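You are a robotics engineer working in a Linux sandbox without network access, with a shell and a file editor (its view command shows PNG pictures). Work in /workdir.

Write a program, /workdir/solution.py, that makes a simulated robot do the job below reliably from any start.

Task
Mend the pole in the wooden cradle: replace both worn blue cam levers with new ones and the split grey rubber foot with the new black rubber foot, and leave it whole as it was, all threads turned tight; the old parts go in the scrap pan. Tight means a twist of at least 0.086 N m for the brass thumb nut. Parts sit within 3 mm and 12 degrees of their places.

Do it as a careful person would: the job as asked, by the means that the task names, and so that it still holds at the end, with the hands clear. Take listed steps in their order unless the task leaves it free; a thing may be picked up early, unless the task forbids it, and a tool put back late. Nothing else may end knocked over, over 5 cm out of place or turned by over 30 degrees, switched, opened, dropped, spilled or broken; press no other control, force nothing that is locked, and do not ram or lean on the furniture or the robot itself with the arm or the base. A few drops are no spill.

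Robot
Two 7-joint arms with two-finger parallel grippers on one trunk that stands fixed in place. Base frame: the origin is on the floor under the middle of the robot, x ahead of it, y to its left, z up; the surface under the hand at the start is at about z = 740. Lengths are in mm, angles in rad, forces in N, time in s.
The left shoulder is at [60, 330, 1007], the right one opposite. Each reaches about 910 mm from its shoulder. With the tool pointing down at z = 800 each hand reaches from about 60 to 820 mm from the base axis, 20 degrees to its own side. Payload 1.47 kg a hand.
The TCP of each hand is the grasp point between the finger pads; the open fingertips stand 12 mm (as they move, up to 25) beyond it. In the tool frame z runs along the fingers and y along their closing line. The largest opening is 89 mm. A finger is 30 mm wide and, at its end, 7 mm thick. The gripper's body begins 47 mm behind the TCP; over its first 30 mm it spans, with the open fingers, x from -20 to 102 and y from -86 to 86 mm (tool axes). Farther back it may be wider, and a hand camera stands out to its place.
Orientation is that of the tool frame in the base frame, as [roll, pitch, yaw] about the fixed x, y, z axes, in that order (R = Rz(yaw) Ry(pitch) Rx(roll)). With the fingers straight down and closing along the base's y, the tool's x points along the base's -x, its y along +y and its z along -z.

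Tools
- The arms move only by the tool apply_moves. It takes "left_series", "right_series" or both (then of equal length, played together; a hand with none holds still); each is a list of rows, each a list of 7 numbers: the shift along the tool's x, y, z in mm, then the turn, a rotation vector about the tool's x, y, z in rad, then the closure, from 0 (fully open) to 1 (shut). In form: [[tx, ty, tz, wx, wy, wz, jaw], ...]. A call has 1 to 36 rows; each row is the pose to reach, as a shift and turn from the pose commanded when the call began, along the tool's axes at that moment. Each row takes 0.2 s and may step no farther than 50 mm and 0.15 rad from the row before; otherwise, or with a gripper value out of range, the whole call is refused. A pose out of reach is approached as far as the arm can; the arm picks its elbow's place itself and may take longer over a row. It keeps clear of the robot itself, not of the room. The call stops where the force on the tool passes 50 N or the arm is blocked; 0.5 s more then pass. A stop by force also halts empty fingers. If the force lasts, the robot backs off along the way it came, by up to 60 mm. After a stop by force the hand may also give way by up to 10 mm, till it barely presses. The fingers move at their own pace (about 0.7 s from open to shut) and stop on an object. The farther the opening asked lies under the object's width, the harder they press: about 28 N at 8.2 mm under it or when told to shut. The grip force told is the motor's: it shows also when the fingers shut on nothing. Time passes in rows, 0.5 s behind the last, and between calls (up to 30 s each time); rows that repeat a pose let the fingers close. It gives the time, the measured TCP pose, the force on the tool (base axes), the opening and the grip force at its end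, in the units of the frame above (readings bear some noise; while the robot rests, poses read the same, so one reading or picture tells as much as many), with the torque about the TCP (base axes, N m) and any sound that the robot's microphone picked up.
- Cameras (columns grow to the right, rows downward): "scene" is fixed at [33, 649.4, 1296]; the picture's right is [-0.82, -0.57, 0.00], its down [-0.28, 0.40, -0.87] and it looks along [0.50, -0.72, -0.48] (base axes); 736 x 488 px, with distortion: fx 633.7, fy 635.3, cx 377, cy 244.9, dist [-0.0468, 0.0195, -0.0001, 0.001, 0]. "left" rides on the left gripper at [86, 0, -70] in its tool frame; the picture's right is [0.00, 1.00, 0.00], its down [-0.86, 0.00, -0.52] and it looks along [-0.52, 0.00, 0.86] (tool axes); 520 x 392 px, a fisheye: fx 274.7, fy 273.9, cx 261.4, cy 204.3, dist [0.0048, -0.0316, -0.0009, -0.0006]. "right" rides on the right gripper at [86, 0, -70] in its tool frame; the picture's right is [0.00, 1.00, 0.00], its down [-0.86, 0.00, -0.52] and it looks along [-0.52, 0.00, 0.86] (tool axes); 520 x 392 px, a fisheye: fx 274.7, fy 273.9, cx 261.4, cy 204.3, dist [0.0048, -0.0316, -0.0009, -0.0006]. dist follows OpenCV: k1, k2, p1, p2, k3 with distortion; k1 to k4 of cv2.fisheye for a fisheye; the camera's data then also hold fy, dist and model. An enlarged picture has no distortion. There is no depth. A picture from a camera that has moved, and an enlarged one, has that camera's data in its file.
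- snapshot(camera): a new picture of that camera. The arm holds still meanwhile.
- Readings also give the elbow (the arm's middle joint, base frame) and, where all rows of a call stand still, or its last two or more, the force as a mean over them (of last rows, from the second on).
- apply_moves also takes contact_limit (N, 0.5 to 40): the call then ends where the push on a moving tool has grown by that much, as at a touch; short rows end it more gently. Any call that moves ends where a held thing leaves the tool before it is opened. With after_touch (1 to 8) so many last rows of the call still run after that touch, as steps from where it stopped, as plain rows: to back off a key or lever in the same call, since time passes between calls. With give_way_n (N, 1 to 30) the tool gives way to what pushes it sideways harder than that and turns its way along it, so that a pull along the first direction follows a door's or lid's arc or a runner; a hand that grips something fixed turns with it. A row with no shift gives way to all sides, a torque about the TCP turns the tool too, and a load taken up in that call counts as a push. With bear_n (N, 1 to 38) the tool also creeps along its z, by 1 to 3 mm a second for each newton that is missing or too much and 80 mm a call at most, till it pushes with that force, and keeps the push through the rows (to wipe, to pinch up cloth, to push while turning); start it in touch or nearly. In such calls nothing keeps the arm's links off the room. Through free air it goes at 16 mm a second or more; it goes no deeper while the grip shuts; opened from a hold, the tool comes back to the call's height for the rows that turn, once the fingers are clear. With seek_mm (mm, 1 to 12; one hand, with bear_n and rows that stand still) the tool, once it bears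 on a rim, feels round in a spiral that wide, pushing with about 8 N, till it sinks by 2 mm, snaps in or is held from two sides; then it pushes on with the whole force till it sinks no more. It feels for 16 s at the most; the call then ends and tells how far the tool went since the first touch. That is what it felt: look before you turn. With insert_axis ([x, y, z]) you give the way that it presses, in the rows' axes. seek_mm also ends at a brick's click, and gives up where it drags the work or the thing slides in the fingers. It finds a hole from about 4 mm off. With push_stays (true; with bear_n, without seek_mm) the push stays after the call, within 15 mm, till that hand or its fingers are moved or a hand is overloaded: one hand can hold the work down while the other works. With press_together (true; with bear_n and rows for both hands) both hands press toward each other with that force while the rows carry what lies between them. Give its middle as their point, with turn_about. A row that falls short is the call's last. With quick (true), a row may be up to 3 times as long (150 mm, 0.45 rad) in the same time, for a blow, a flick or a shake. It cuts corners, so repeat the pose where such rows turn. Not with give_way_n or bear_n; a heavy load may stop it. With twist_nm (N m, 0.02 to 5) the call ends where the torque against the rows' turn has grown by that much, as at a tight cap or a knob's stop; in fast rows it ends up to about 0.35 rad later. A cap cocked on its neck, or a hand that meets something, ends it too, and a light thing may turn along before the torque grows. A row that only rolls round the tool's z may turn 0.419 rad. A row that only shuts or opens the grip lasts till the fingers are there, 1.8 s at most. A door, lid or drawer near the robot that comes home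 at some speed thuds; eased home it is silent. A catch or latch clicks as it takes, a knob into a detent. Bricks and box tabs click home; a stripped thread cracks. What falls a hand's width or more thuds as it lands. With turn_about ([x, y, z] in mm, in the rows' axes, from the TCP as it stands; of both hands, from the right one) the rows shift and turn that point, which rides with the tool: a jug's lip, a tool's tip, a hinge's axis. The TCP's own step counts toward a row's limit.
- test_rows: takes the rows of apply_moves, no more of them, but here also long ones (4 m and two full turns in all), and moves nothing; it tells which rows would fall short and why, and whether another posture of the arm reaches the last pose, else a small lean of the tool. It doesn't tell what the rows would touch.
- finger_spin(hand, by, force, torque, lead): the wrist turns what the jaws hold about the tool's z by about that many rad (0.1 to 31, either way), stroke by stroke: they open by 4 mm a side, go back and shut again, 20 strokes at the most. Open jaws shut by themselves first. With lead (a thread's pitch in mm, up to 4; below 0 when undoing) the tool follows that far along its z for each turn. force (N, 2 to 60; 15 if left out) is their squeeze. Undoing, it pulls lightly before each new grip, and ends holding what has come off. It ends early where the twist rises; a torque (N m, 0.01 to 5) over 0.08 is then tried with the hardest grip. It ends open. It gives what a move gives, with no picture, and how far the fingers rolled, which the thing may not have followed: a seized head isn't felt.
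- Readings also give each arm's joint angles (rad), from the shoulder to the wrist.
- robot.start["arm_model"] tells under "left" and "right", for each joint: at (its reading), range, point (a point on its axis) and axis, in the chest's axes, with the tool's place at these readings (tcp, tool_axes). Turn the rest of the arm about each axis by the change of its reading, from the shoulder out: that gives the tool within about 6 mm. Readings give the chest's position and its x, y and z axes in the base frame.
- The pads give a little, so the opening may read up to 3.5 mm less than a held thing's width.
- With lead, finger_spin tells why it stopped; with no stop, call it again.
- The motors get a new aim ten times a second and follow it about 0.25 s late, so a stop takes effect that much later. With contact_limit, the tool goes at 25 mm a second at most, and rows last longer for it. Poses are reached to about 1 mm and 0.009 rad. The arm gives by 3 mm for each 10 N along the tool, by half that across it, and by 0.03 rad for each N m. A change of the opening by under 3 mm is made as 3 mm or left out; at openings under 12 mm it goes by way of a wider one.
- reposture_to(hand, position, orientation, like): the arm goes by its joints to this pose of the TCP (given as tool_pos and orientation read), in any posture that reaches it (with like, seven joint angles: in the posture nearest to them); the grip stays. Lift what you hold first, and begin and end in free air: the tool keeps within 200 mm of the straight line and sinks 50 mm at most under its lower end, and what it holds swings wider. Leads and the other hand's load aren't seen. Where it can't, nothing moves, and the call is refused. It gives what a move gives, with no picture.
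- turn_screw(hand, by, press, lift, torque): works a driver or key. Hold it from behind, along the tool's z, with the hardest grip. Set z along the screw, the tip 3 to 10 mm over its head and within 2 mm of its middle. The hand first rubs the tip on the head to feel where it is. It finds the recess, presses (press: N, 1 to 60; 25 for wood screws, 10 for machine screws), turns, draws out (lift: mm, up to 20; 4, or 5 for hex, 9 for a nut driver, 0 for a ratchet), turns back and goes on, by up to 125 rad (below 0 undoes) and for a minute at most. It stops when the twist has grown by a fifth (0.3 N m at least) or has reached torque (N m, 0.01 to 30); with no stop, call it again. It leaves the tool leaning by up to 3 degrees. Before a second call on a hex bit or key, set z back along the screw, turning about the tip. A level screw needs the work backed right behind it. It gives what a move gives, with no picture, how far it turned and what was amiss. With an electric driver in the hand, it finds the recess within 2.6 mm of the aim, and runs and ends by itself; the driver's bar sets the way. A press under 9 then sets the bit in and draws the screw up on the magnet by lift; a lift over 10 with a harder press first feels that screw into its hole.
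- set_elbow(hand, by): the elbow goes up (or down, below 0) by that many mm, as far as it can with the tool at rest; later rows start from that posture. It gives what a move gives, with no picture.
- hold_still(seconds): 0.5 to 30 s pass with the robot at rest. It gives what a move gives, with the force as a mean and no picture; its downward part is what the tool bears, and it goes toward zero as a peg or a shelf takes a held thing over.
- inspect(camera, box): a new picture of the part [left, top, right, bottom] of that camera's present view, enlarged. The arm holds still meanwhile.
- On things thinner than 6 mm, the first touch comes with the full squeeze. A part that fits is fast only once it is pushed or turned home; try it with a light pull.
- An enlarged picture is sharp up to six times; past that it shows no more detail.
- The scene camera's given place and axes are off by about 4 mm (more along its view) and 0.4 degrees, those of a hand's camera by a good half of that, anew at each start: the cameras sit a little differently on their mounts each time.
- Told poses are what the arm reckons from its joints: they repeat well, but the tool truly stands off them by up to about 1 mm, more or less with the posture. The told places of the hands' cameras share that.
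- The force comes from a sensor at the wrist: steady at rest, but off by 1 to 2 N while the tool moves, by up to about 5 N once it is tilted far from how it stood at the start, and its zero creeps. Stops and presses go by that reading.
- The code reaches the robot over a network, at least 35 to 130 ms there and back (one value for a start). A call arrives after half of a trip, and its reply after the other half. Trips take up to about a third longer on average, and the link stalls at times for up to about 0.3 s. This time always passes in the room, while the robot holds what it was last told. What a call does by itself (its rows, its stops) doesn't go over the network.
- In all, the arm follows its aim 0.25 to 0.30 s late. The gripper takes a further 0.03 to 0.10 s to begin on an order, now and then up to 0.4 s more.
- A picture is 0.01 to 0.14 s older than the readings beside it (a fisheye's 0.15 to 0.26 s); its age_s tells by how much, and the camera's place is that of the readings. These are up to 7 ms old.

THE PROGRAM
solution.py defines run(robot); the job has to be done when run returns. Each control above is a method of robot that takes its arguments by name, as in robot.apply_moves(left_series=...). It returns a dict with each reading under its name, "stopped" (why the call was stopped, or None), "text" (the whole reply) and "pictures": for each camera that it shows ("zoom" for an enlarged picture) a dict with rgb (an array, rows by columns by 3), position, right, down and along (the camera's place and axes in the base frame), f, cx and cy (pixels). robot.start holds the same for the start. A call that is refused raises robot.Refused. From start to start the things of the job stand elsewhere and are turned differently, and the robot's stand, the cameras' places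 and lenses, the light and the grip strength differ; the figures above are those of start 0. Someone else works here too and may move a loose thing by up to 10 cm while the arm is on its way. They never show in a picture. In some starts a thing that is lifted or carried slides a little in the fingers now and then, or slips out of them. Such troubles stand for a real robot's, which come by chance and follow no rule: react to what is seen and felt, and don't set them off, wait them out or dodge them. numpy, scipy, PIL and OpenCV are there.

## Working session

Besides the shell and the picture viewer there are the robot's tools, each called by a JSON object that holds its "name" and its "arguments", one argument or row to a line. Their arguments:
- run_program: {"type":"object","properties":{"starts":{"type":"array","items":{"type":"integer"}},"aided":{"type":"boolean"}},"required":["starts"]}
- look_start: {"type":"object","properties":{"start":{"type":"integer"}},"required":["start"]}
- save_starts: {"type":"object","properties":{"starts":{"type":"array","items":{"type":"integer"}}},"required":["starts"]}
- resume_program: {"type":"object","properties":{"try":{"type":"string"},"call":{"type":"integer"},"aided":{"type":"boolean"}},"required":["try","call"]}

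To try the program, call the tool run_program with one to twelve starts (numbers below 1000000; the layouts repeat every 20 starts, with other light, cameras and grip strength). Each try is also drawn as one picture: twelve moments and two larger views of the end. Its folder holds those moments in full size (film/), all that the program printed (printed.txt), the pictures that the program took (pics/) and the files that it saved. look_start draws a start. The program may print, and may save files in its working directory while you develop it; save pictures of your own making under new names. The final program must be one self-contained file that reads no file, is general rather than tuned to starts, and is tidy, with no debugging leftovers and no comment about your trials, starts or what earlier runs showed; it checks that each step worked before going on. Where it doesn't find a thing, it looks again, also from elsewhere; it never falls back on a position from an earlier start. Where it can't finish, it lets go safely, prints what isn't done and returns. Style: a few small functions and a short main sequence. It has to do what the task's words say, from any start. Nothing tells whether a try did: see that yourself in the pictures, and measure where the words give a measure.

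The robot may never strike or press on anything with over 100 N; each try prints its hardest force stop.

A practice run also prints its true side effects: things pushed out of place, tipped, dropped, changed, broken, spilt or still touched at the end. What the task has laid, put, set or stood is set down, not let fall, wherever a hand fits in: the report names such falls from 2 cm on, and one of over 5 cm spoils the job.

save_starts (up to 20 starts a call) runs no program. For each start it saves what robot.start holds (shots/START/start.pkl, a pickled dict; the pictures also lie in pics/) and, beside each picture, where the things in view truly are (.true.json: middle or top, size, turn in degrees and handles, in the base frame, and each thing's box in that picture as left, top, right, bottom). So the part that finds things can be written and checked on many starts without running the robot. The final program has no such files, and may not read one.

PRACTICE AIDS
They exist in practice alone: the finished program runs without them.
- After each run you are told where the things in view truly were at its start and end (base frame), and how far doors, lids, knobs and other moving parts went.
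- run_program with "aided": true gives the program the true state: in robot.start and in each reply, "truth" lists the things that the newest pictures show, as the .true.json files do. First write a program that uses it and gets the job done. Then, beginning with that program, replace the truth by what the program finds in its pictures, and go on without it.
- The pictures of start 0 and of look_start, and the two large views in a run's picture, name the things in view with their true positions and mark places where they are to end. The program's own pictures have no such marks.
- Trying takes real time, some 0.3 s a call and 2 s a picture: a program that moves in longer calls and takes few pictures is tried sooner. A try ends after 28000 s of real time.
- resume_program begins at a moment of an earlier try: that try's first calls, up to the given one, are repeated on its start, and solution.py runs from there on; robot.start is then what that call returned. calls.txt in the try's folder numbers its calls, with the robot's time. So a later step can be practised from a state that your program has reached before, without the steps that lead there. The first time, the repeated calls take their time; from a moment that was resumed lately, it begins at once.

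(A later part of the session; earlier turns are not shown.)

{"name": "run_program", "arguments": {
  "starts": [61,88,46,67]
}}

```text
start 61: the program ran to its end; ended at 781 s after 457 calls; force stops 0; side effects: none; picture: runs/020_start61/film.png
truly, at the start (base frame, mm): white cam lever middle [560.0, 428.0, 770.0], turned -90.0 degrees; white cam lever middle [560.0, 328.0, 770.0], turned -90.0 degrees; brass thumb nut middle [636.0, 220.0, 805.0], turned -90.0 degrees; brass thumb nut middle [636.0, 145.0, 805.0], turned -90.0 degrees; black rubber foot middle [558.0, 110.0, 767.0], turned -90.0 degrees; worn blue cam lever middle [638.0, 238.0, 799.0], turned -90.0 degrees; worn blue cam lever middle [638.0, 163.0, 799.0], turned -90.0 degrees; split grey rubber foot middle [658.0, 16.0, 787.0], turned 180.0 degrees; scrap pan middle [611.0, -141.0, 773.0], turned 7.0 degrees
truly, at the end (base frame, mm): white cam lever middle [560.0, 428.0, 770.0], turned -90.0 degrees; white cam lever middle [560.0, 328.0, 770.0], turned -90.0 degrees; brass thumb nut middle [637.0, 221.0, 810.0], turned -26.0 degrees; brass thumb nut middle [567.0, 180.0, 761.0], turned -15.0 degrees; black rubber foot middle [558.0, 110.0, 767.0], turned -90.0 degrees; worn blue cam lever middle [638.0, 240.0, 797.0], turned -87.0 degrees; worn blue cam lever middle [637.0, 165.0, 797.0], turned -85.0 degrees; split grey rubber foot middle [659.0, 17.0, 787.0], turned 179.0 degrees; scrap pan middle [611.0, -141.0, 773.0], turned 7.0 degrees; teal hire pole middle [650.0, 336.0, 793.0], turned -90.0 degrees; green hiking shorts middle [679.0, -443.0, 773.0], its own corners (two of the hem, then the upper outer ends) [[631.0, -433.0, 741.0], [637.0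, -550.0, 741.0], [746.0, -564.0, 745.0], [772.0, -415.0, 743.0]], the middle of its top edge [700.0, -519.0, 741.0], 19% lying open
FAILED ['change_levers', 'take_off_nut', 'tries'] 771.9
Not done: changing the levers, changing the foot (a nut does not come off its stud).

start 88: the program ran to its end; ended at 724 s after 428 calls; force stops 0; side effects: none; picture: runs/020_start88/film.png
truly, at the start (base frame, mm): white cam lever middle [510.0, 378.0, 770.0], turned -90.0 degrees; white cam lever middle [510.0, 278.0, 770.0], turned -90.0 degrees; brass thumb nut middle [586.0, 170.0, 805.0], turned -90.0 degrees; brass thumb nut middle [586.0, 95.0, 805.0], turned -90.0 degrees; black rubber foot middle [508.0, 60.0, 767.0], turned -90.0 degrees; worn blue cam lever middle [588.0, 188.0, 799.0], turned -90.0 degrees; worn blue cam lever middle [588.0, 113.0, 799.0], turned -90.0 degrees; split grey rubber foot middle [608.0, -34.0, 787.0], turned 180.0 degrees; scrap pan middle [486.0, -157.0, 773.0], turned -41.0 degrees; pole service board middle [558.0, 190.0, 769.0], turned -90.0 degrees
truly, at the end (base frame, mm): white cam lever middle [510.0, 378.0, 770.0], turned -90.0 degrees; white cam lever middle [510.0, 278.0, 770.0], turned -90.0 degrees; brass thumb nut middle [586.0, 171.0, 810.0], turned -13.0 degrees; brass thumb nut middle [559.0, 109.0, 761.0], turned -18.0 degrees; black rubber foot middle [508.0, 60.0, 767.0], turned -90.0 degrees; worn blue cam lever middle [587.0, 190.0, 797.0], turned -87.0 degrees; worn blue cam lever middle [586.0, 115.0, 797.0], turned -84.0 degrees; split grey rubber foot middle [607.0, -33.0, 787.0], turned 179.0 degrees; scrap pan middle [486.0, -157.0, 773.0], turned -41.0 degrees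; teal hire pole middle [600.0, 286.0, 793.0], turned -90.0 degrees; green hiking shorts middle [629.0, -493.0, 773.0], its own corners (two of the hem, then the upper outer ends) [[581.0, -483.0, 741.0], [587.0, -600.0, 741.0], [696.0, -614.0, 745.0], [722.0, -465.0, 743.0]], the middle of its top edge [650.0, -569.0, 741.0], 19% lying open; pole service board middle [558.0, 190.0, 769.0], turned -90.0 degrees
FAILED ['change_levers', 'take_off_nut', 'tries'] 715.2
Not done: changing the levers, changing the foot (a nut does not come off its stud).

start 46: the program ran to its end; ended at 912 s after 450 calls; force stops 0; side effects: none; picture: runs/020_start46/film.png
truly, at the start (base frame, mm): white cam lever middle [360.0, 328.0, 770.0], turned -90.0 degrees; white cam lever middle [360.0, 228.0, 770.0], turned -90.0 degrees; brass thumb nut middle [436.0, 120.0, 805.0], turned -90.0 degrees; brass thumb nut middle [436.0, 45.0, 805.0], turned -90.0 degrees; black rubber foot middle [358.0, 10.0, 767.0], turned -90.0 degrees; worn blue cam lever middle [438.0, 138.0, 799.0], turned -90.0 degrees; worn blue cam lever middle [438.0, 63.0, 799.0], turned -90.0 degrees; split grey rubber foot middle [458.0, -84.0, 787.0], turned 180.0 degrees; scrap pan middle [289.0, -175.0, 770.0], turned -75.0 degrees; teal hire pole middle [450.0, 235.0, 793.0], turned -90.0 degrees; pole service board middle [408.0, 140.0, 769.0], turned -90.0 degrees; pole leaflet middle [735.0, 200.0, 873.0], turned -101.0 degrees
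truly, at the end (base frame, mm): white cam lever middle [360.0, 328.0, 770.0], turned -90.0 degrees; white cam lever middle [360.0, 228.0, 770.0], turned -90.0 degrees; brass thumb nut middle [366.0, 145.0, 761.0], turned -19.0 degrees; brass thumb nut middle [366.0, 80.0, 761.0], turned -23.0 degrees; black rubber foot middle [358.0, 10.0, 767.0], turned -91.0 degrees; worn blue cam lever middle [438.0, 140.0, 797.0], turned -87.0 degrees; worn blue cam lever middle [400.0, 74.0, 759.0], turned 21.0 degrees; split grey rubber foot middle [458.0, -83.0, 787.0], turned 177.0 degrees; scrap pan middle [287.0, -175.0, 770.0], turned -75.0 degrees; teal hire pole middle [451.0, 236.0, 793.0], turned -90.0 degrees; green hiking shorts middle [479.0, -542.0, 773.0], its own corners (two of the hem, then the upper outer ends) [[431.0, -532.0, 741.0], [437.0, -649.0, 741.0], [546.0, -664.0, 745.0], [572.0, -515.0, 743.0]], the middle of its top edge [501.0, -619.0, 741.0], 19% lying open; pole service board middle [408.0, 140.0, 769.0], turned -90.0 degrees
FAILED ['change_levers', 'scrap', 'take', 'tries'] 901.4
Not done: changing the levers, changing the foot (the old lever cannot be picked up).

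start 67: the program ran to its end; ended at 923 s after 469 calls; force stops 0; side effects: none; picture: runs/020_start67/film.png
truly, at the start (base frame, mm): white cam lever middle [410.0, 378.0, 770.0], turned -90.0 degrees; white cam lever middle [410.0, 278.0, 770.0], turned -90.0 degrees; brass thumb nut middle [486.0, 170.0, 805.0], turned -90.0 degrees; brass thumb nut middle [486.0, 95.0, 805.0], turned -90.0 degrees; black rubber foot middle [408.0, 60.0, 767.0], turned -90.0 degrees; worn blue cam lever middle [488.0, 188.0, 799.0], turned -90.0 degrees; worn blue cam lever middle [488.0, 113.0, 799.0], turned -90.0 degrees; split grey rubber foot middle [508.0, -34.0, 787.0], turned 180.0 degrees; scrap pan middle [344.0, -126.0, 771.0], turned 95.0 degrees; teal hire pole middle [500.0, 285.0, 793.0], turned -90.0 degrees; pole service board middle [458.0, 190.0, 769.0], turned -90.0 degrees; pole leaflet middle [711.0, 237.0, 873.0], turned -99.0 degrees
truly, at the end (base frame, mm): white cam lever middle [410.0, 378.0, 770.0], turned -90.0 degrees; white cam lever middle [410.0, 278.0, 770.0], turned -90.0 degrees; brass thumb nut middle [417.0, 195.0, 761.0], turned -19.0 degrees; brass thumb nut middle [417.0, 129.0, 761.0], turned -19.0 degrees; black rubber foot middle [408.0, 60.0, 767.0], turned -90.0 degrees; worn blue cam lever middle [461.0, 196.0, 759.0], turned -143.0 degrees; worn blue cam lever middle [318.0, -127.0, 760.0], turned 98.0 degrees; split grey rubber foot middle [509.0, -36.0, 787.0], turned 112.0 degrees; scrap pan middle [343.0, -126.0, 771.0], turned 95.0 degrees; teal hire pole middle [501.0, 283.0, 793.0], turned -90.0 degrees; green hiking shorts middle [529.0, -492.0, 773.0], its own corners (two of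 the hem, then the upper outer ends) [[481.0, -482.0, 741.0], [487.0, -599.0, 741.0], [596.0, -614.0, 745.0], [622.0, -465.0, 743.0]], the middle of its top edge [551.0, -569.0, 741.0], 19% lying open; pole service board middle [458.0, 190.0, 769.0], turned -90.0 degrees
FAILED ['change_levers', 'scrap', 'take', 'tries'] 912.9
Not done: changing the levers, changing the foot (the old lever cannot be picked up).
```

```bash
cd /workdir && ls && wc -l src/* && cat mk.sh && cat src/a_core.py src/b_vision.py
```

```text
dev.py
ld.py
lib0.py
mk.sh
mont.py
pics
runs
shots
solution.py
src
start0
tmp
vt.py
  136 src/a_core.py
  192 src/b_vision.py
  178 src/c_arm.py
  600 src/d_job.py
   42 src/t_collect.py
   25 src/t_drop.py
   33 src/t_twist.py
   32 src/z_debug.py
 1238 total
cd /workdir/src && cat a_core.py b_vision.py c_arm.py d_job.py z_debug.py $1 > ../solution.py && python3 -c "import ast;ast.parse(open('../solution.py').read())"
"""Mend the hire pole: two new cam levers and a new rubber foot, the old parts into the scrap pan.

Lengths are in mm, angles in rad, forces in N. The hand cameras find everything. They are first
calibrated on the two brass nuts, since a stud leaves only about 1 mm of play.
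"""
from contextlib import contextmanager, suppress
from itertools import combinations
from typing import NamedTuple

import cv2
import numpy as np
from scipy.optimize import least_squares
from scipy.spatial.transform import Rotation

UP = np.array([0.0, 0.0, 1.0])

# The robot.
JAWS = 89.0                 # largest opening
FINGERTIP = 25.2            # fingertips beyond the TCP, at narrow openings
CAMERA = (86.0, 70.0)       # a hand camera, beside and above the TCP
REACH = 690.0               # from the shoulder, seen from above, with the tool pointing down
POSTURE = [0.4, -0.75, -0.2, 2.55, -0.15, 1.3, -1.3]
TABLE = 740.0

# The pole. Places count from the top of the tight nut nearest the foot: across, toward the handle, up.
STUD_SPACING = 75.0
BOARD, LOOSE, ON_POLE, LUG, STUD_TOP = -56.0, -48.0, -32.0, -21.0, -1.8
TUBE_GRIP, FOOT_GRIP, FOOT_SEAT = (22.0, 210.0, -24.0), (22.0, -135.0, -24.0), (22.0, -129.0, -24.0)
SPARE_LEVERS, SPARE_FOOT = [(-78.0, 183.0, LOOSE), (-78.0, 283.0, LOOSE)], (-78.0, -35.0, LOOSE)   # first places to look
PAN_SIDE, PAN_RADIUS, PAN_DEPTH = (-60.0, -285.0, -20.0), 63.0, 34.0
LEVER_SHUT = -0.105                      # a fitted lever's turn against the pole
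NUT_RING, LEVER_RING, STUD_RING = (2.73, 7.5), (2.9, 7.7), (1.5,)
PITCH, THREAD = 0.8, 5.0
TIGHT = 0.086                            # N m
STROKE = (0.3, 2.8)                      # the left hand's yaws between which it turns a nut


class Trouble(Exception):
    """A step did not work and cannot be put right."""


class Lost(Trouble):
    """A part is nowhere to be seen."""


class Slipped(Trouble):
    """The carried part has left the fingers."""


def tries(complaint, count=6):
    """Count the tries of a step, and give up after the last."""
    yield from range(count)
    raise Trouble(complaint)


# ---------------------------------------------------------------- geometry

def turn(axis, angle):
    return Rotation.from_euler(axis, angle).as_matrix()


def tool_axes(yaw, lean=0.0):
    """Fingers down, turned by yaw about the vertical and leaned about their closing line."""
    return turn('z', yaw) @ np.diag([-1.0, 1.0, -1.0]) @ turn('y', lean)


def wrap(angle):
    return (angle + np.pi) % (2 * np.pi) - np.pi


def bearing(direction):
    return float(np.arctan2(direction[1], direction[0]))


def at_height(point, z):
    return np.array([point[0], point[1], z], float)


def apart(a, b):
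    """The distance between two points, seen from above."""
    return float(np.hypot(a[0] - b[0], a[1] - b[1]))


class Pole:
    """The pole's frame, from the tops of its two nuts."""

    def __init__(self, nuts):
        self.origin, self.heading = nuts[0], bearing(nuts[1] - nuts[0])
        self.axes = turn('z', self.heading - np.pi / 2)

    def at(self, across, along, up):
        return self.origin + self.axes @ [across, along, up]

    def local(self, points):
        return (points - self.origin) @ self.axes

    def stud(self, index, up=0.0):
        return self.at(0, index * STUD_SPACING, up)


class View:
    """A picture of a hand camera. mount corrects the camera's told place: a shift and a turn, in tool axes."""

    def __init__(self, picture, tool, mount):
        self.picture, self.tool = picture, tool
        self.eye = np.array(picture['position'], float) + tool @ mount[:3]
        self.axes = (tool @ Rotation.from_rotvec(mount[3:]).as_matrix() @ tool.T
                     @ np.column_stack([picture['right'], picture['down'], picture['along']]))

    def pixels(self, points):
        pic = self.picture
        local = (np.atleast_2d(points) - self.eye) @ self.axes
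        xy = local[:, :2] / np.maximum(local[:, 2:], 1e-3)
        if pic.get('model') == 'fisheye':
            radius = np.linalg.norm(xy, axis=1, keepdims=True) + 1e-12
            angle = np.minimum(np.arctan(radius), 1.3)
            xy = xy / radius * angle * np.polyval([*pic['dist'][::-1], 1], angle ** 2)
        return xy * [pic['f'], pic.get('fy', pic['f'])] + [pic['cx'], pic['cy']]

    def sample(self, points):
        """The colours at a grid of points, and which of them the picture shows."""
        uv = self.pixels(points.reshape(-1, 3)).reshape(*points.shape[:2], 2).astype(np.float32)
        rgb = np.asarray(self.picture['rgb'], np.float32)
        seen = (uv >= 0).all(2) & (uv <= [rgb.shape[1] - 1, rgb.shape[0] - 1]).all(2)
        return cv2.remap(rgb, uv[..., 0], uv[..., 1], cv2.INTER_LINEAR, borderMode=cv2.BORDER_REPLICATE), seen

    def slide(self, points, z):
        """The points at height z on the lines of sight through these points."""
        return self.eye + (points - self.eye) * (z - self.eye[2]) / (points[..., 2:] - self.eye[2])


def crossing(sightings):
    """Where the lines of sight through (view, point) pairs meet."""
    rays = [(point - view.eye) / np.linalg.norm(point - view.eye) for view, point in sightings]
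    across = [np.eye(3) - np.outer(ray, ray) for ray in rays]
    return np.linalg.solve(sum(across), sum(a @ view.eye for a, (view, _) in zip(across, sightings)))


# ---------------------------------------------------------------- finding things in pictures

def slopes(image):
    """The image's gradient, as complex numbers."""
    down, right = np.gradient(image, axis=(0, 1))
    return right + 1j * down


def sweep(image, kernel):
    return cv2.filter2D(image.astype(np.float32), -1, kernel.astype(np.float32), borderType=cv2.BORDER_REPLICATE)


class Plan:
    """A view seen from above: a level square, half mm to each side of middle, at grain mm a pixel."""

    def __init__(self, view, middle, half, grain):
        ticks = np.arange(-round(half / grain), round(half / grain) + 1) * grain
        self.grain = grain
        self.points = middle + np.dstack([*np.meshgrid(ticks, ticks), np.zeros((len(ticks),) * 2)])
        self.distance = np.linalg.norm(self.points - middle, axis=2)
        rgb, self.seen = view.sample(self.points)
        self.level = np.log(cv2.GaussianBlur(rgb, (0, 0), 1.0) + 12)
        slope = slopes(self.level)
        self.edges = (slope ** 2).sum(2) / ((np.abs(slope) ** 2).sum(2) + 0.035 ** 2) * self.seen

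    def blue(self):
        red, green, blue = self.level.transpose(2, 0, 1)
        return (blue - red > 0.5) & (blue - green > 0.25) & self.seen

    def edge_scores(self, normals):
        """For each pixel, how much of a line pattern about it lies on edges. normals weigh and orient the lines."""
        pattern = np.abs(normals) * np.exp(2j * np.angle(normals)) / np.abs(normals).sum()
        return sweep(self.edges.real, pattern.real) + sweep(self.edges.imag, pattern.imag)

    def ring_scores(self, radii):
        ticks = np.arange(-int(max(radii) / self.grain) - 2, int(max(radii) / self.grain) + 3)
        offset = ticks + 1j * ticks[:, None]
        weight = sum(np.maximum(0, 1 - np.abs(np.abs(offset) - r / self.grain)) / r for r in radii)
        return self.edge_scores(weight * np.exp(1j * np.angle(offset)))

    def peaks(self, scores, count=1, spacing=1.0):
        """The best places as (score, point), at least spacing apart."""
        scores, found = scores.astype(np.float32), []
        for _ in range(count):
            row, column = np.unravel_index(scores.argmax(), scores.shape)
            found.append((float(scores[row, column]), self.points[row, column]))
            cv2.circle(scores, (int(column), int(row)), int(spacing / self.grain), -1.0, -1)
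        return found


def fit_circle(view, middle, radius):
    """Fit a level circle to the edges near a guess. Gives its middle and the share of it that was seen."""
    angles = np.linspace(0, 2 * np.pi, 90, endpoint=False)
    rays = np.column_stack([np.cos(angles), np.sin(angles), np.zeros(90)])
    model = rays + UP
    for width in (0.6, 0.35):
        ticks = radius + np.linspace(-width, width, 41)
        rgb, seen = view.sample(middle + rays[:, None] * ticks[:, None])
        steep = np.linalg.norm(np.gradient(cv2.GaussianBlur(np.sqrt(rgb + 12), (9, 1), 0), axis=1), axis=2)
        crest = np.maximum(steep - 0.7 * steep.max(1, keepdims=True), 1e-9)
        edge = crest @ ticks / crest.sum(1)
        good = seen.all(1) & (np.abs(steep.argmax(1) - 20) < 18)
        if good.sum() < 20:
            return middle, 0.0
        fit = least_squares(lambda p: (model @ p - edge)[good], [0, 0, radius], loss='cauchy', f_scale=0.04).x
        middle, radius = middle + at_height(fit, 0), fit[2]
    return middle, float(np.mean(good & (np.abs(model @ fit - edge) < 0.1)))


def find_ring(view, guess, radii, within):
    """The middle of a level ring near guess, at the height of guess, or None."""
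    plan = Plan(view, guess, within + max(radii) + 1, min(0.2, min(radii) / 12))
    score, middle = plan.peaks(plan.ring_scores(radii) - (plan.distance > within))[0]
    middle, share = fit_circle(view, middle, radii[0])
    log('ring', radii[0], 'score', score, 'share', share, 'off', middle - guess)
    return middle if score > 0.4 and share > 0.5 else None


def locate_ring(views, guess, radii, within=10):
    """The middle of a level ring on which three views from different sides agree, or else two; or None."""
    sightings = [(view, find_ring(view, guess, radii, within)) for view in views]
    sightings = [sighting for sighting in sightings if sighting[1] is not None]
    for count in (3, 2):
        meetings = [(max(apart(view.slide(ring, crossing(group)[2]), crossing(group)) for view, ring in group), crossing(group))
                    for group in combinations(sightings, count)]
        miss, middle = min(meetings, key=lambda meeting: meeting[0], default=(np.inf, None))
        log('meeting', count, miss, middle)
        if miss < 1.0:
            return middle
    return None


def prism(corners, low, high):
    return np.array([(x, y, z) for x, y in corners for z in (low, high)], float)


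def lathe(*sections):
    """A body turned about its z axis, from its (z, radius) sections."""
    angles = np.linspace(0, 2 * np.pi, 32, endpoint=False)
    return np.array([(r * np.cos(a), r * np.sin(a), z) for z, r in sections for a in angles])


CIRCLE = np.linspace(0, 2 * np.pi, 48, endpoint=False)


class Rest(NamedTuple):
    """A way in which a part can lie and is then gripped, in the frame of the gripping hand's yaw."""
    tilt: np.ndarray
    grip: tuple                 # from the part's origin to between the fingertips
    width: float
    round: bool = False         # any yaw will do


class Hole(NamedTuple):
    top: np.ndarray             # from the part's origin
    radii: tuple


class Fit(NamedTuple):
    score: float
    origin: np.ndarray
    yaw: float
    rest: Rest

    def at(self, point):
        return self.origin + turn('z', self.yaw) @ self.rest.tilt @ point


class Kind:
    """A kind of part: its convex pieces, its rests (the one for fitting first) and a tint that sets it off."""

    def __init__(self, name, pieces, rests, tint, hole=None):
        self.name, self.pieces, self.rests, self.tint, self.hole = name, pieces, rests, tint, hole
        self.radius = np.linalg.norm(np.vstack(pieces), axis=1).max()

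    def silhouette(self, view, origin, axes, grain):
        """As it shows in a plan about its origin."""
        flats = [(view.slide(origin + piece @ axes.T, origin[2]) - origin)[:, :2] / grain for piece in self.pieces]
        half = int(np.abs(np.vstack(flats)).max() + 6 / grain)
        mask = np.zeros((8 * half + 4,) * 2, np.uint8)
        for flat in flats:
            cv2.fillConvexPoly(mask, cv2.convexHull(np.int32(4 * (flat + half) + 2)), 255)
        mask = cv2.resize(mask, None, fx=0.25, fy=0.25, interpolation=cv2.INTER_AREA)
        return cv2.GaussianBlur(mask.astype(np.float32) / 255, (0, 0), 0.7)

    def fits(self, view, guess, lies, within, grain, count=1):
        """For each lie its best fits near guess, scored by the edges on its outline and the tint inside it."""
        plan = Plan(view, guess, within + self.radius + 12, grain)
        tint, found = self.tint(*plan.level.transpose(2, 0, 1)), []
        for yaw, rest in lies:
            inside = self.silhouette(view, guess, turn('z', yaw) @ rest.tilt, grain)
            around = cv2.GaussianBlur(inside, (0, 0), 2.5 / grain) * (inside < 0.05)
            contrast = sweep(tint, inside / inside.sum() - around / around.sum())
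            scores = plan.edge_scores(slopes(inside)) * np.tanh(contrast.clip(0)) - (plan.distance > within)
            found += [Fit(score, point, yaw, rest) for score, point in plan.peaks(scores, count, self.radius)]
        return found

    def locate(self, views, guess, rest, within):
        """Its best fit in this rest near guess, from views from different sides: first roughly, then finely."""
        fit = Fit(0.0, guess, 0.0, rest)
        for turns, reach, grain in ((CIRCLE, within, 1.0), (CIRCLE, 6, 0.8), (np.linspace(-0.09, 0.09, 7), 3, 0.4)):
            lies = [(fit.yaw + angle, rest) for angle in ([0.0] if rest.round else turns)]
            best = max(zip(*(self.fits(view, fit.origin, lies, reach, grain) for view in views)),
                       key=lambda fits: sum(one.score for one in fits))
            clear = [(view, one.origin) for view, one in zip(views, best) if one.score >= 0.6 * np.median([one.score for one in best])]
            origin = crossing(clear) if len(clear) > 1 else guess
            fit = best[0]._replace(score=np.mean([one.score for one in best]), origin=origin)
            if fit.score < 0.2 or abs(origin[2] - guess[2]) > 50:
                return fit._replace(score=0.0, origin=guess)
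        return fit


LEVER = [piece - [0, 18, 0] for piece in (lathe((-4.5, 7.8), (4.5, 7.8)),
                                          prism([(-4.9, 5.8), (4.1, 6.8), (6.9, 30), (2.1, 30)], -4, 4),
                                          prism([(1.8, 29.9), (7, 29.9), (7, 44.2), (1.8, 44.2)], -4.5, 13.5))]
LEVER_RESTS = [Rest(turn('z', -np.pi / 2), (19, -4.35, 6.1), 5.5),                  # upright,
               Rest(turn('x', -0.215) @ turn('y', -np.pi / 2), (0, 0, -3.2), 52),   # on either side,
               Rest(turn('z', np.pi) @ turn('y', np.pi / 2), (0, 0, -7), 52),
               Rest(turn('x', 0.234) @ turn('y', np.pi), (0, 0, -9.4), 52)]         # on its back
DROOPING = Rest(turn('z', -np.pi / 2) @ turn('x', -0.19), (21.2, -4.35, 5.2), 5.5)  # on a stud without a nut
LEVER_HOLE = Hole(np.array([0, -18, 4.5]), LEVER_RING)
FOOT = [lathe((18, 9.1), (-7, 10.7)), lathe((-7, 10.7), (-12, 11.9), (-15, 11.8), (-18, 9.6))]
FOOT_RESTS = [Rest(turn('y', -np.pi / 2), (5, 0, -5.5), 19), Rest(np.eye(3), (0, 0, -12), 19, True)]
NUT_RESTS = [Rest(np.eye(3), (0, 0, -1.7), 15.5, True), Rest(turn('y', -np.pi / 2), (0, 0, -6.7), 15.5)]

NUT = Kind('nut', [lathe((-6, 7.7), (6, 7.7))], NUT_RESTS, lambda r, g, b: 5 * (g - b), Hole(6 * UP, NUT_RING))
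OLD_LEVER = Kind('old lever', LEVER, LEVER_RESTS, lambda r, g, b: 6 * (b - np.maximum(r, g)), LEVER_HOLE)
NEW_LEVER = Kind('new lever', LEVER, LEVER_RESTS, lambda r, g, b: 4 * np.minimum(r, b), LEVER_HOLE)
OLD_FOOT = Kind('old foot', FOOT, FOOT_RESTS, lambda r, g, b: 8 * np.minimum(r, b))
NEW_FOOT = Kind('new foot', FOOT, FOOT_RESTS, lambda r, g, b: -3 * g)
```

```bash
cd /workdir && cat src/c_arm.py src/t_drop.py src/z_debug.py
```

```text
# ---------------------------------------------------------------- arms

class Arm:
    """One arm with its camera. Rows count from the pose last commanded, so that pose (the aim) is tracked."""

    def __init__(self, robot, side):
        self.robot, self.side, self.reply = robot, side, robot.start
        self.sign = 1 if side == 'left' else -1
        self.shoulder = np.array(robot.start['arm_model'][side]['point'][0]) + robot.start['chest position']
        self.home = self.shoulder + [240, 120 * self.sign, 0]
        self.lens, self.lens_pose, self.mount = robot.start['pictures'][side], (self.pos, self.axes), np.zeros(6)
        self.other, self.pole = None, None      # the other arm, and the pole's frame as this arm's camera sees it
        self.safe = TABLE + 140                 # the height at which the hand clears the work
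        self.opening, self.load, self.tare = JAWS, None, self.read('ft_force')
        self.aim_from_readings()

    def read(self, name):
        return np.array(self.reply[f'{self.side}_{name}'], float)

    @property
    def pos(self):
        return self.read('tool_pos')

    @property
    def axes(self):
        return Rotation.from_euler('xyz', self.read('orientation')).as_matrix()

    @property
    def force(self):
        return self.read('ft_force') - self.tare

    def aim_from_readings(self):
        wrist = self.sign * (self.read('joint angles')[6] + 2.6)
        self.aim, self.aim_axes = self.pos, self.axes
        self.yaw, lean = wrist + wrap(bearing(self.axes[:, 1]) - np.pi / 2 - wrist), np.arcsin(self.axes[2, 0])
        self.lean = lean if abs(lean) > 0.04 else 0.0

    def wrist_yaw(self, yaw):
        """The same direction as yaw, within the wrist's range."""
        return 2.6 * self.sign + wrap(yaw - 2.6 * self.sign)

    def turns_to(self, yaw):
        return abs(wrap(yaw - 2.6 * self.sign)) < 2.4

    def reaches(self, points, margin=0.0):
        return np.linalg.norm((points - self.shoulder)[..., :2], axis=-1) < REACH - margin

    def within_reach(self, point):
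        """The point itself, or the nearest one that the hand reaches."""
        return point + max(0.0, 1 - REACH / apart(point, self.shoulder)) * at_height(self.shoulder - point, 0)

    def follow(self, poses, **limits):
        """Play poses (position, yaw, lean, opening), a row each. True if a limit ended the call early."""
        rows = [[*(self.aim_axes.T @ (pos - self.aim)),
                 *Rotation.from_matrix(self.aim_axes.T @ tool_axes(yaw, lean)).as_rotvec(), 1 - opening / JAWS]
                for pos, yaw, lean, opening in poses]
        self.reply = self.other.reply = self.robot.apply_moves(**{self.side + '_series': np.array(rows).tolist()}, **limits)
        log_move(self, poses, limits)
        start, (self.aim, self.yaw, self.lean, self.opening) = self.aim, poses[-1]
        way, self.aim_axes, stopped = self.aim - start, tool_axes(self.yaw, self.lean), bool(self.reply['stopped'])
        if stopped and 'contact_limit' in limits and way @ way > 0.01:
            self.aim = start + way * ((self.pos - start) @ way) / (way @ way)
        elif stopped or 'out of reach' in self.reply['text']:
            self.aim_from_readings()
        if self.load and self.read('opening') < self.load.width / 2:
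            log('EVENT SLIPPED', self.load.kind.name, self.pole.local(self.pos))
            self.load.place, self.load, self.opening = self.pos, None, 26
            raise Slipped('a part slipped out of the fingers')
        return stopped

    def move(self, pos=None, yaw=None, lean=None, opening=None, step=35.0, twist=0.14, rest=0, **limits):
        """Go straight to a pose, by step and twist a row, and rest there for some rows."""
        start = np.r_[self.aim, self.yaw, self.lean]
        end = np.r_[self.aim if pos is None else pos, self.yaw if yaw is None else yaw,
                    self.lean if lean is None else lean]
        opening, way = self.opening if opening is None else opening, end - start
        count = int(np.ceil(max(np.linalg.norm(way[:3]) / step, np.linalg.norm(way[3:]) / twist, 1)))
        poses = [(q[:3], q[3], q[4], opening) for q in [*np.linspace(start, end, count + 1)[1:], *[end] * rest]]
        per_call = 36 if np.linalg.norm(way[3:]) < 3 else int(2.9 / twist)
        return any(self.follow(poses[i:i + per_call], **limits) for i in range(0, len(poses), per_call))

    def trim(self):
        """At rest in free air the arm stands at its aim and bears no force: correct the drift of both."""
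        drift = Rotation.from_matrix(self.axes @ self.aim_axes.T).as_rotvec()
        self.aim_axes = Rotation.from_rotvec(0.1 * drift).as_matrix() @ self.aim_axes
        self.aim, self.tare = self.aim + 0.25 * (self.pos - self.aim), self.read('ft_force')

    def rise(self):
        if self.aim[2] < self.safe - 2:
            self.move(at_height(self.aim, self.safe), step=20)

    def travel(self, point, yaw=None, opening=None):
        """Go over the work to above point (or to point, if it is higher). The other hand, if free, makes way."""
        point, yaw = at_height(point, max(point[2], self.safe)), self.yaw if yaw is None else self.wrist_yaw(yaw)
        if apart(point, self.home) > 10 and self.other.opening > 0:
            self.other.park()
        if not self.reaches(point, -20):
            raise Trouble(f'the {self.side} hand cannot reach {point.round()}')
        for attempt in tries(f'the {self.side} arm was stopped on its way', 3):
            self.rise()
            self.move(point, yaw, 0.0, opening, rest=2)
            if np.linalg.norm(self.aim - point) < 2 and (attempt or abs(self.read('joint angles')[0]) < 2.8):
                return self.trim()
            log('EVENT unwind', self.side, self.pos - point, self.read('joint angles'))
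            self.move(at_height(self.aim, max(self.aim[2], self.safe + 90)))
            self.reposture(self.aim, self.yaw)

    def reposture(self, point, yaw):
        """Go to a pose in free air in the plain posture, from which the joints wind away as the arm goes about."""
        self.aim, self.yaw, self.lean, self.aim_axes = point, yaw, 0.0, tool_axes(yaw)
        self.reply = self.robot.reposture_to(hand=self.side, position=point.tolist(), like=POSTURE,
                                             orientation=Rotation.from_matrix(self.aim_axes).as_euler('xyz').tolist())

    def park(self):
        if apart(self.aim, self.home) > 10:
            self.travel(self.home, self.sign * np.pi / 2)
            self.reposture(self.home, self.sign * np.pi / 2)

    def lower(self, z, near=12.0, force=3.0):
        """Feel down to the height z, slowly over the last near mm. True if something was touched on the way."""
        if self.aim[2] > z + near + 1:
            if self.move(at_height(self.aim, z + near), step=4.5, rest=1, contact_limit=4.0):
                return True
            self.trim()
        return self.move(at_height(self.aim, z), step=1.5, contact_limit=force)

    def nudge(self, direction, step):
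        """A small step that gives way to forces across it. Gives the force against direction, read at rest."""
        across = self.force - (self.force @ direction) * direction
        self.move(self.aim + step * direction + 0.3 * across * (np.linalg.norm(across) > 1.0), rest=1)
        return -self.force @ direction

    def creep(self, direction, way, force):
        """Go that way in small steps. True if the force against them passed force first, and giving way did not help."""
        return any(all(self.nudge(direction, step) > force for step in (0.8, 0, 0)) for _ in range(int(np.ceil(way / 0.8))))

    def grip(self):
        self.tare = self.read('ft_force')
        self.move(opening=0.0, rest=1)
        return float(self.read('opening'))

    def carry(self, part, origin):
        """Note that the fingers hold this part, whose origin is there."""
        self.load, part.width, part.held = part, self.read('opening'), self.axes.T @ (origin - self.pos)

    def release(self, opening):
        self.load = None
        self.move(opening=opening, rest=1)

    def face(self, point, yaw, above=0.0, opening=None):
        """Bring the camera to where it looks steeply down on point, clear of the fingers."""
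        z = max(self.safe, point[2] + above)
        aside = CAMERA[0] - 0.27 * (z + CAMERA[1] - point[2])
        self.travel(self.within_reach(at_height(point, z) - aside * tool_axes(yaw)[:, 0]), yaw, opening)

    def snapshot(self):
        return View(self.robot.snapshot(camera=self.side)['pictures'][self.side], self.axes, self.mount)

    def close_up(self, point, half):
        """An enlarged picture of what lies within half of point."""
        then_pos, then_axes = self.lens_pose
        view = View(self.lens, then_axes, self.mount)
        point = then_pos + then_axes @ self.axes.T @ (point - self.pos)
        size = np.array(self.lens['rgb'].shape[1::-1])
        span = np.clip(self.lens['f'] * half / np.linalg.norm(point - view.eye), 40, size[1] / 2 - 1)
        middle = np.clip(view.pixels(point)[0], span, size - span)
        reply = self.robot.inspect(camera=self.side, box=[int(v) for v in (*(middle - span), *(middle + span))])
        return View(reply['pictures']['zoom'], self.axes, self.mount)

    def look_round(self, point, half):
        """Enlarged pictures of a place under the hand from three sides, as the hand turns."""
        views = []
        for yaw in (0.4, 2.2, 4.0) if abs(self.yaw) < 2.2 else (4.0, 2.2, 0.4):
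            self.move(yaw=self.sign * yaw, twist=0.4, rest=2)
            views.append(self.close_up(point, half))
        return views


# practice only: let carried parts fall at random
_D = dict(rng=None, at=None, way=0.0, n={})
_P = {'nut': 0.45, 'old lever': 0.4, 'new lever': 0.5, 'old foot': 0.6, 'new foot': 0.5}
_carry, _follow = Arm.carry, Arm.follow
def _carry2(self, part, origin):
    if _D['rng'] is None: _D['rng'] = np.random.default_rng(int(np.asarray(self.lens['rgb'], float).sum()) + _SEED)
    _carry(self, part, origin)
    name = part.kind.name
    hit = _D['rng'].random() < _P[name] and _D['n'].get(name, 0) < _MAX
    _D['at'], _D['way'] = (_D['rng'].uniform(28, 150) + (36 if name == 'old foot' else 0) if hit else None), 0.0
def _follow2(self, poses, **limits):
    if self.load and _D['at'] and poses[-1][3] == 0:
        p = self.aim
        for k, pose in enumerate(poses):
            _D['way'] += np.linalg.norm(pose[0] - p); p = pose[0]
            if _D['way'] > _D['at'] and not limits and len(poses) > 2:
                _D['at'] = None; _D['n'][self.load.kind.name] = _D['n'].get(self.load.kind.name, 0) + 1
                wide = float(self.load.width) + 9
                poses = poses[:k] + [(*pose[:3], wide)] * 2 + [(*pose[:3], 0)] * 2
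                break
    return _follow(self, poses, **limits)
Arm.carry, Arm.follow = _carry2, _follow2
_SEED, _MAX = 0, 2


import pickle, atexit
_LOG, _VIEWS, _T = open('log.txt', 'w', buffering=1), [], [0, 0]
def _f(x):
    if isinstance(x, (float, np.floating)): return f'{x:.2f}'
    if isinstance(x, np.ndarray): return '[' + ' '.join(f'{v:.1f}' for v in x.ravel()) + ']'
    return str(x)
def log(*a): print(f'{_T[0]:6.1f} v{len(_VIEWS) - 1}', *map(_f, a), file=_LOG)
def log_move(arm, poses, limits):
    r = arm.reply; _T[0] = r['t']
    print(f"{r['t']:6.1f}   ~{arm.side[0]}", _f(arm.pos), 'e', _f(arm.pos - poses[-1][0]), 'y', _f(float(poses[-1][1])), 'F', _f(arm.read('ft_force')), 'op', r[arm.side + '_opening'], len(poses), (r['stopped'] or '')[:260], r.get('heard', ''), 'J', ' '.join(f'{v:.1f}' for v in arm.read('joint angles')), file=_LOG)
    if r.get('heard') or (r['stopped'] and not limits) or 'out of reach' in r['text']: log('EVENT', arm.side, arm.pos, r.get('heard'), r['stopped'], 'out of reach' in r['text'])
def log_view(arm, view):
    _VIEWS.append(dict(side=arm.side, tool=view.tool, pos=arm.pos, mount=arm.mount, pic={k: v for k, v in view.picture.items() if k != 'rgb'}, jpg=cv2.imencode('.png', np.asarray(view.picture['rgb'], np.uint8)[:, :, ::-1])[1]))
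    return view
def log_image(name, plan, a, b):
    im = np.clip(np.exp(plan.level) - 12, 0, 255).astype(np.uint8)[:, :, ::-1].copy(); im[a, 0] = 200; im[b, 2] = 255
    cv2.imwrite(f'{name}_{int(_T[0])}.png', im)
_snap = Arm.snapshot
Arm.snapshot = lambda self: log_view(self, _snap(self))
_close = Arm.close_up
Arm.close_up = lambda self, *a: log_view(self, _close(self, *a))
def log_failure(robot, e):
    import traceback
    where = [f.name for f in traceback.extract_tb(e.__traceback__)][1:]
    log('FAILED', repr(e), where); print('FAILED', where, _T[0])
    for c in ('left', 'right', 'scene'): robot.snapshot(camera=c)
_run = run
def run(robot):
    try: _run(robot)
    finally: pickle.dump(_VIEWS, open('views.pkl', 'wb'))
```

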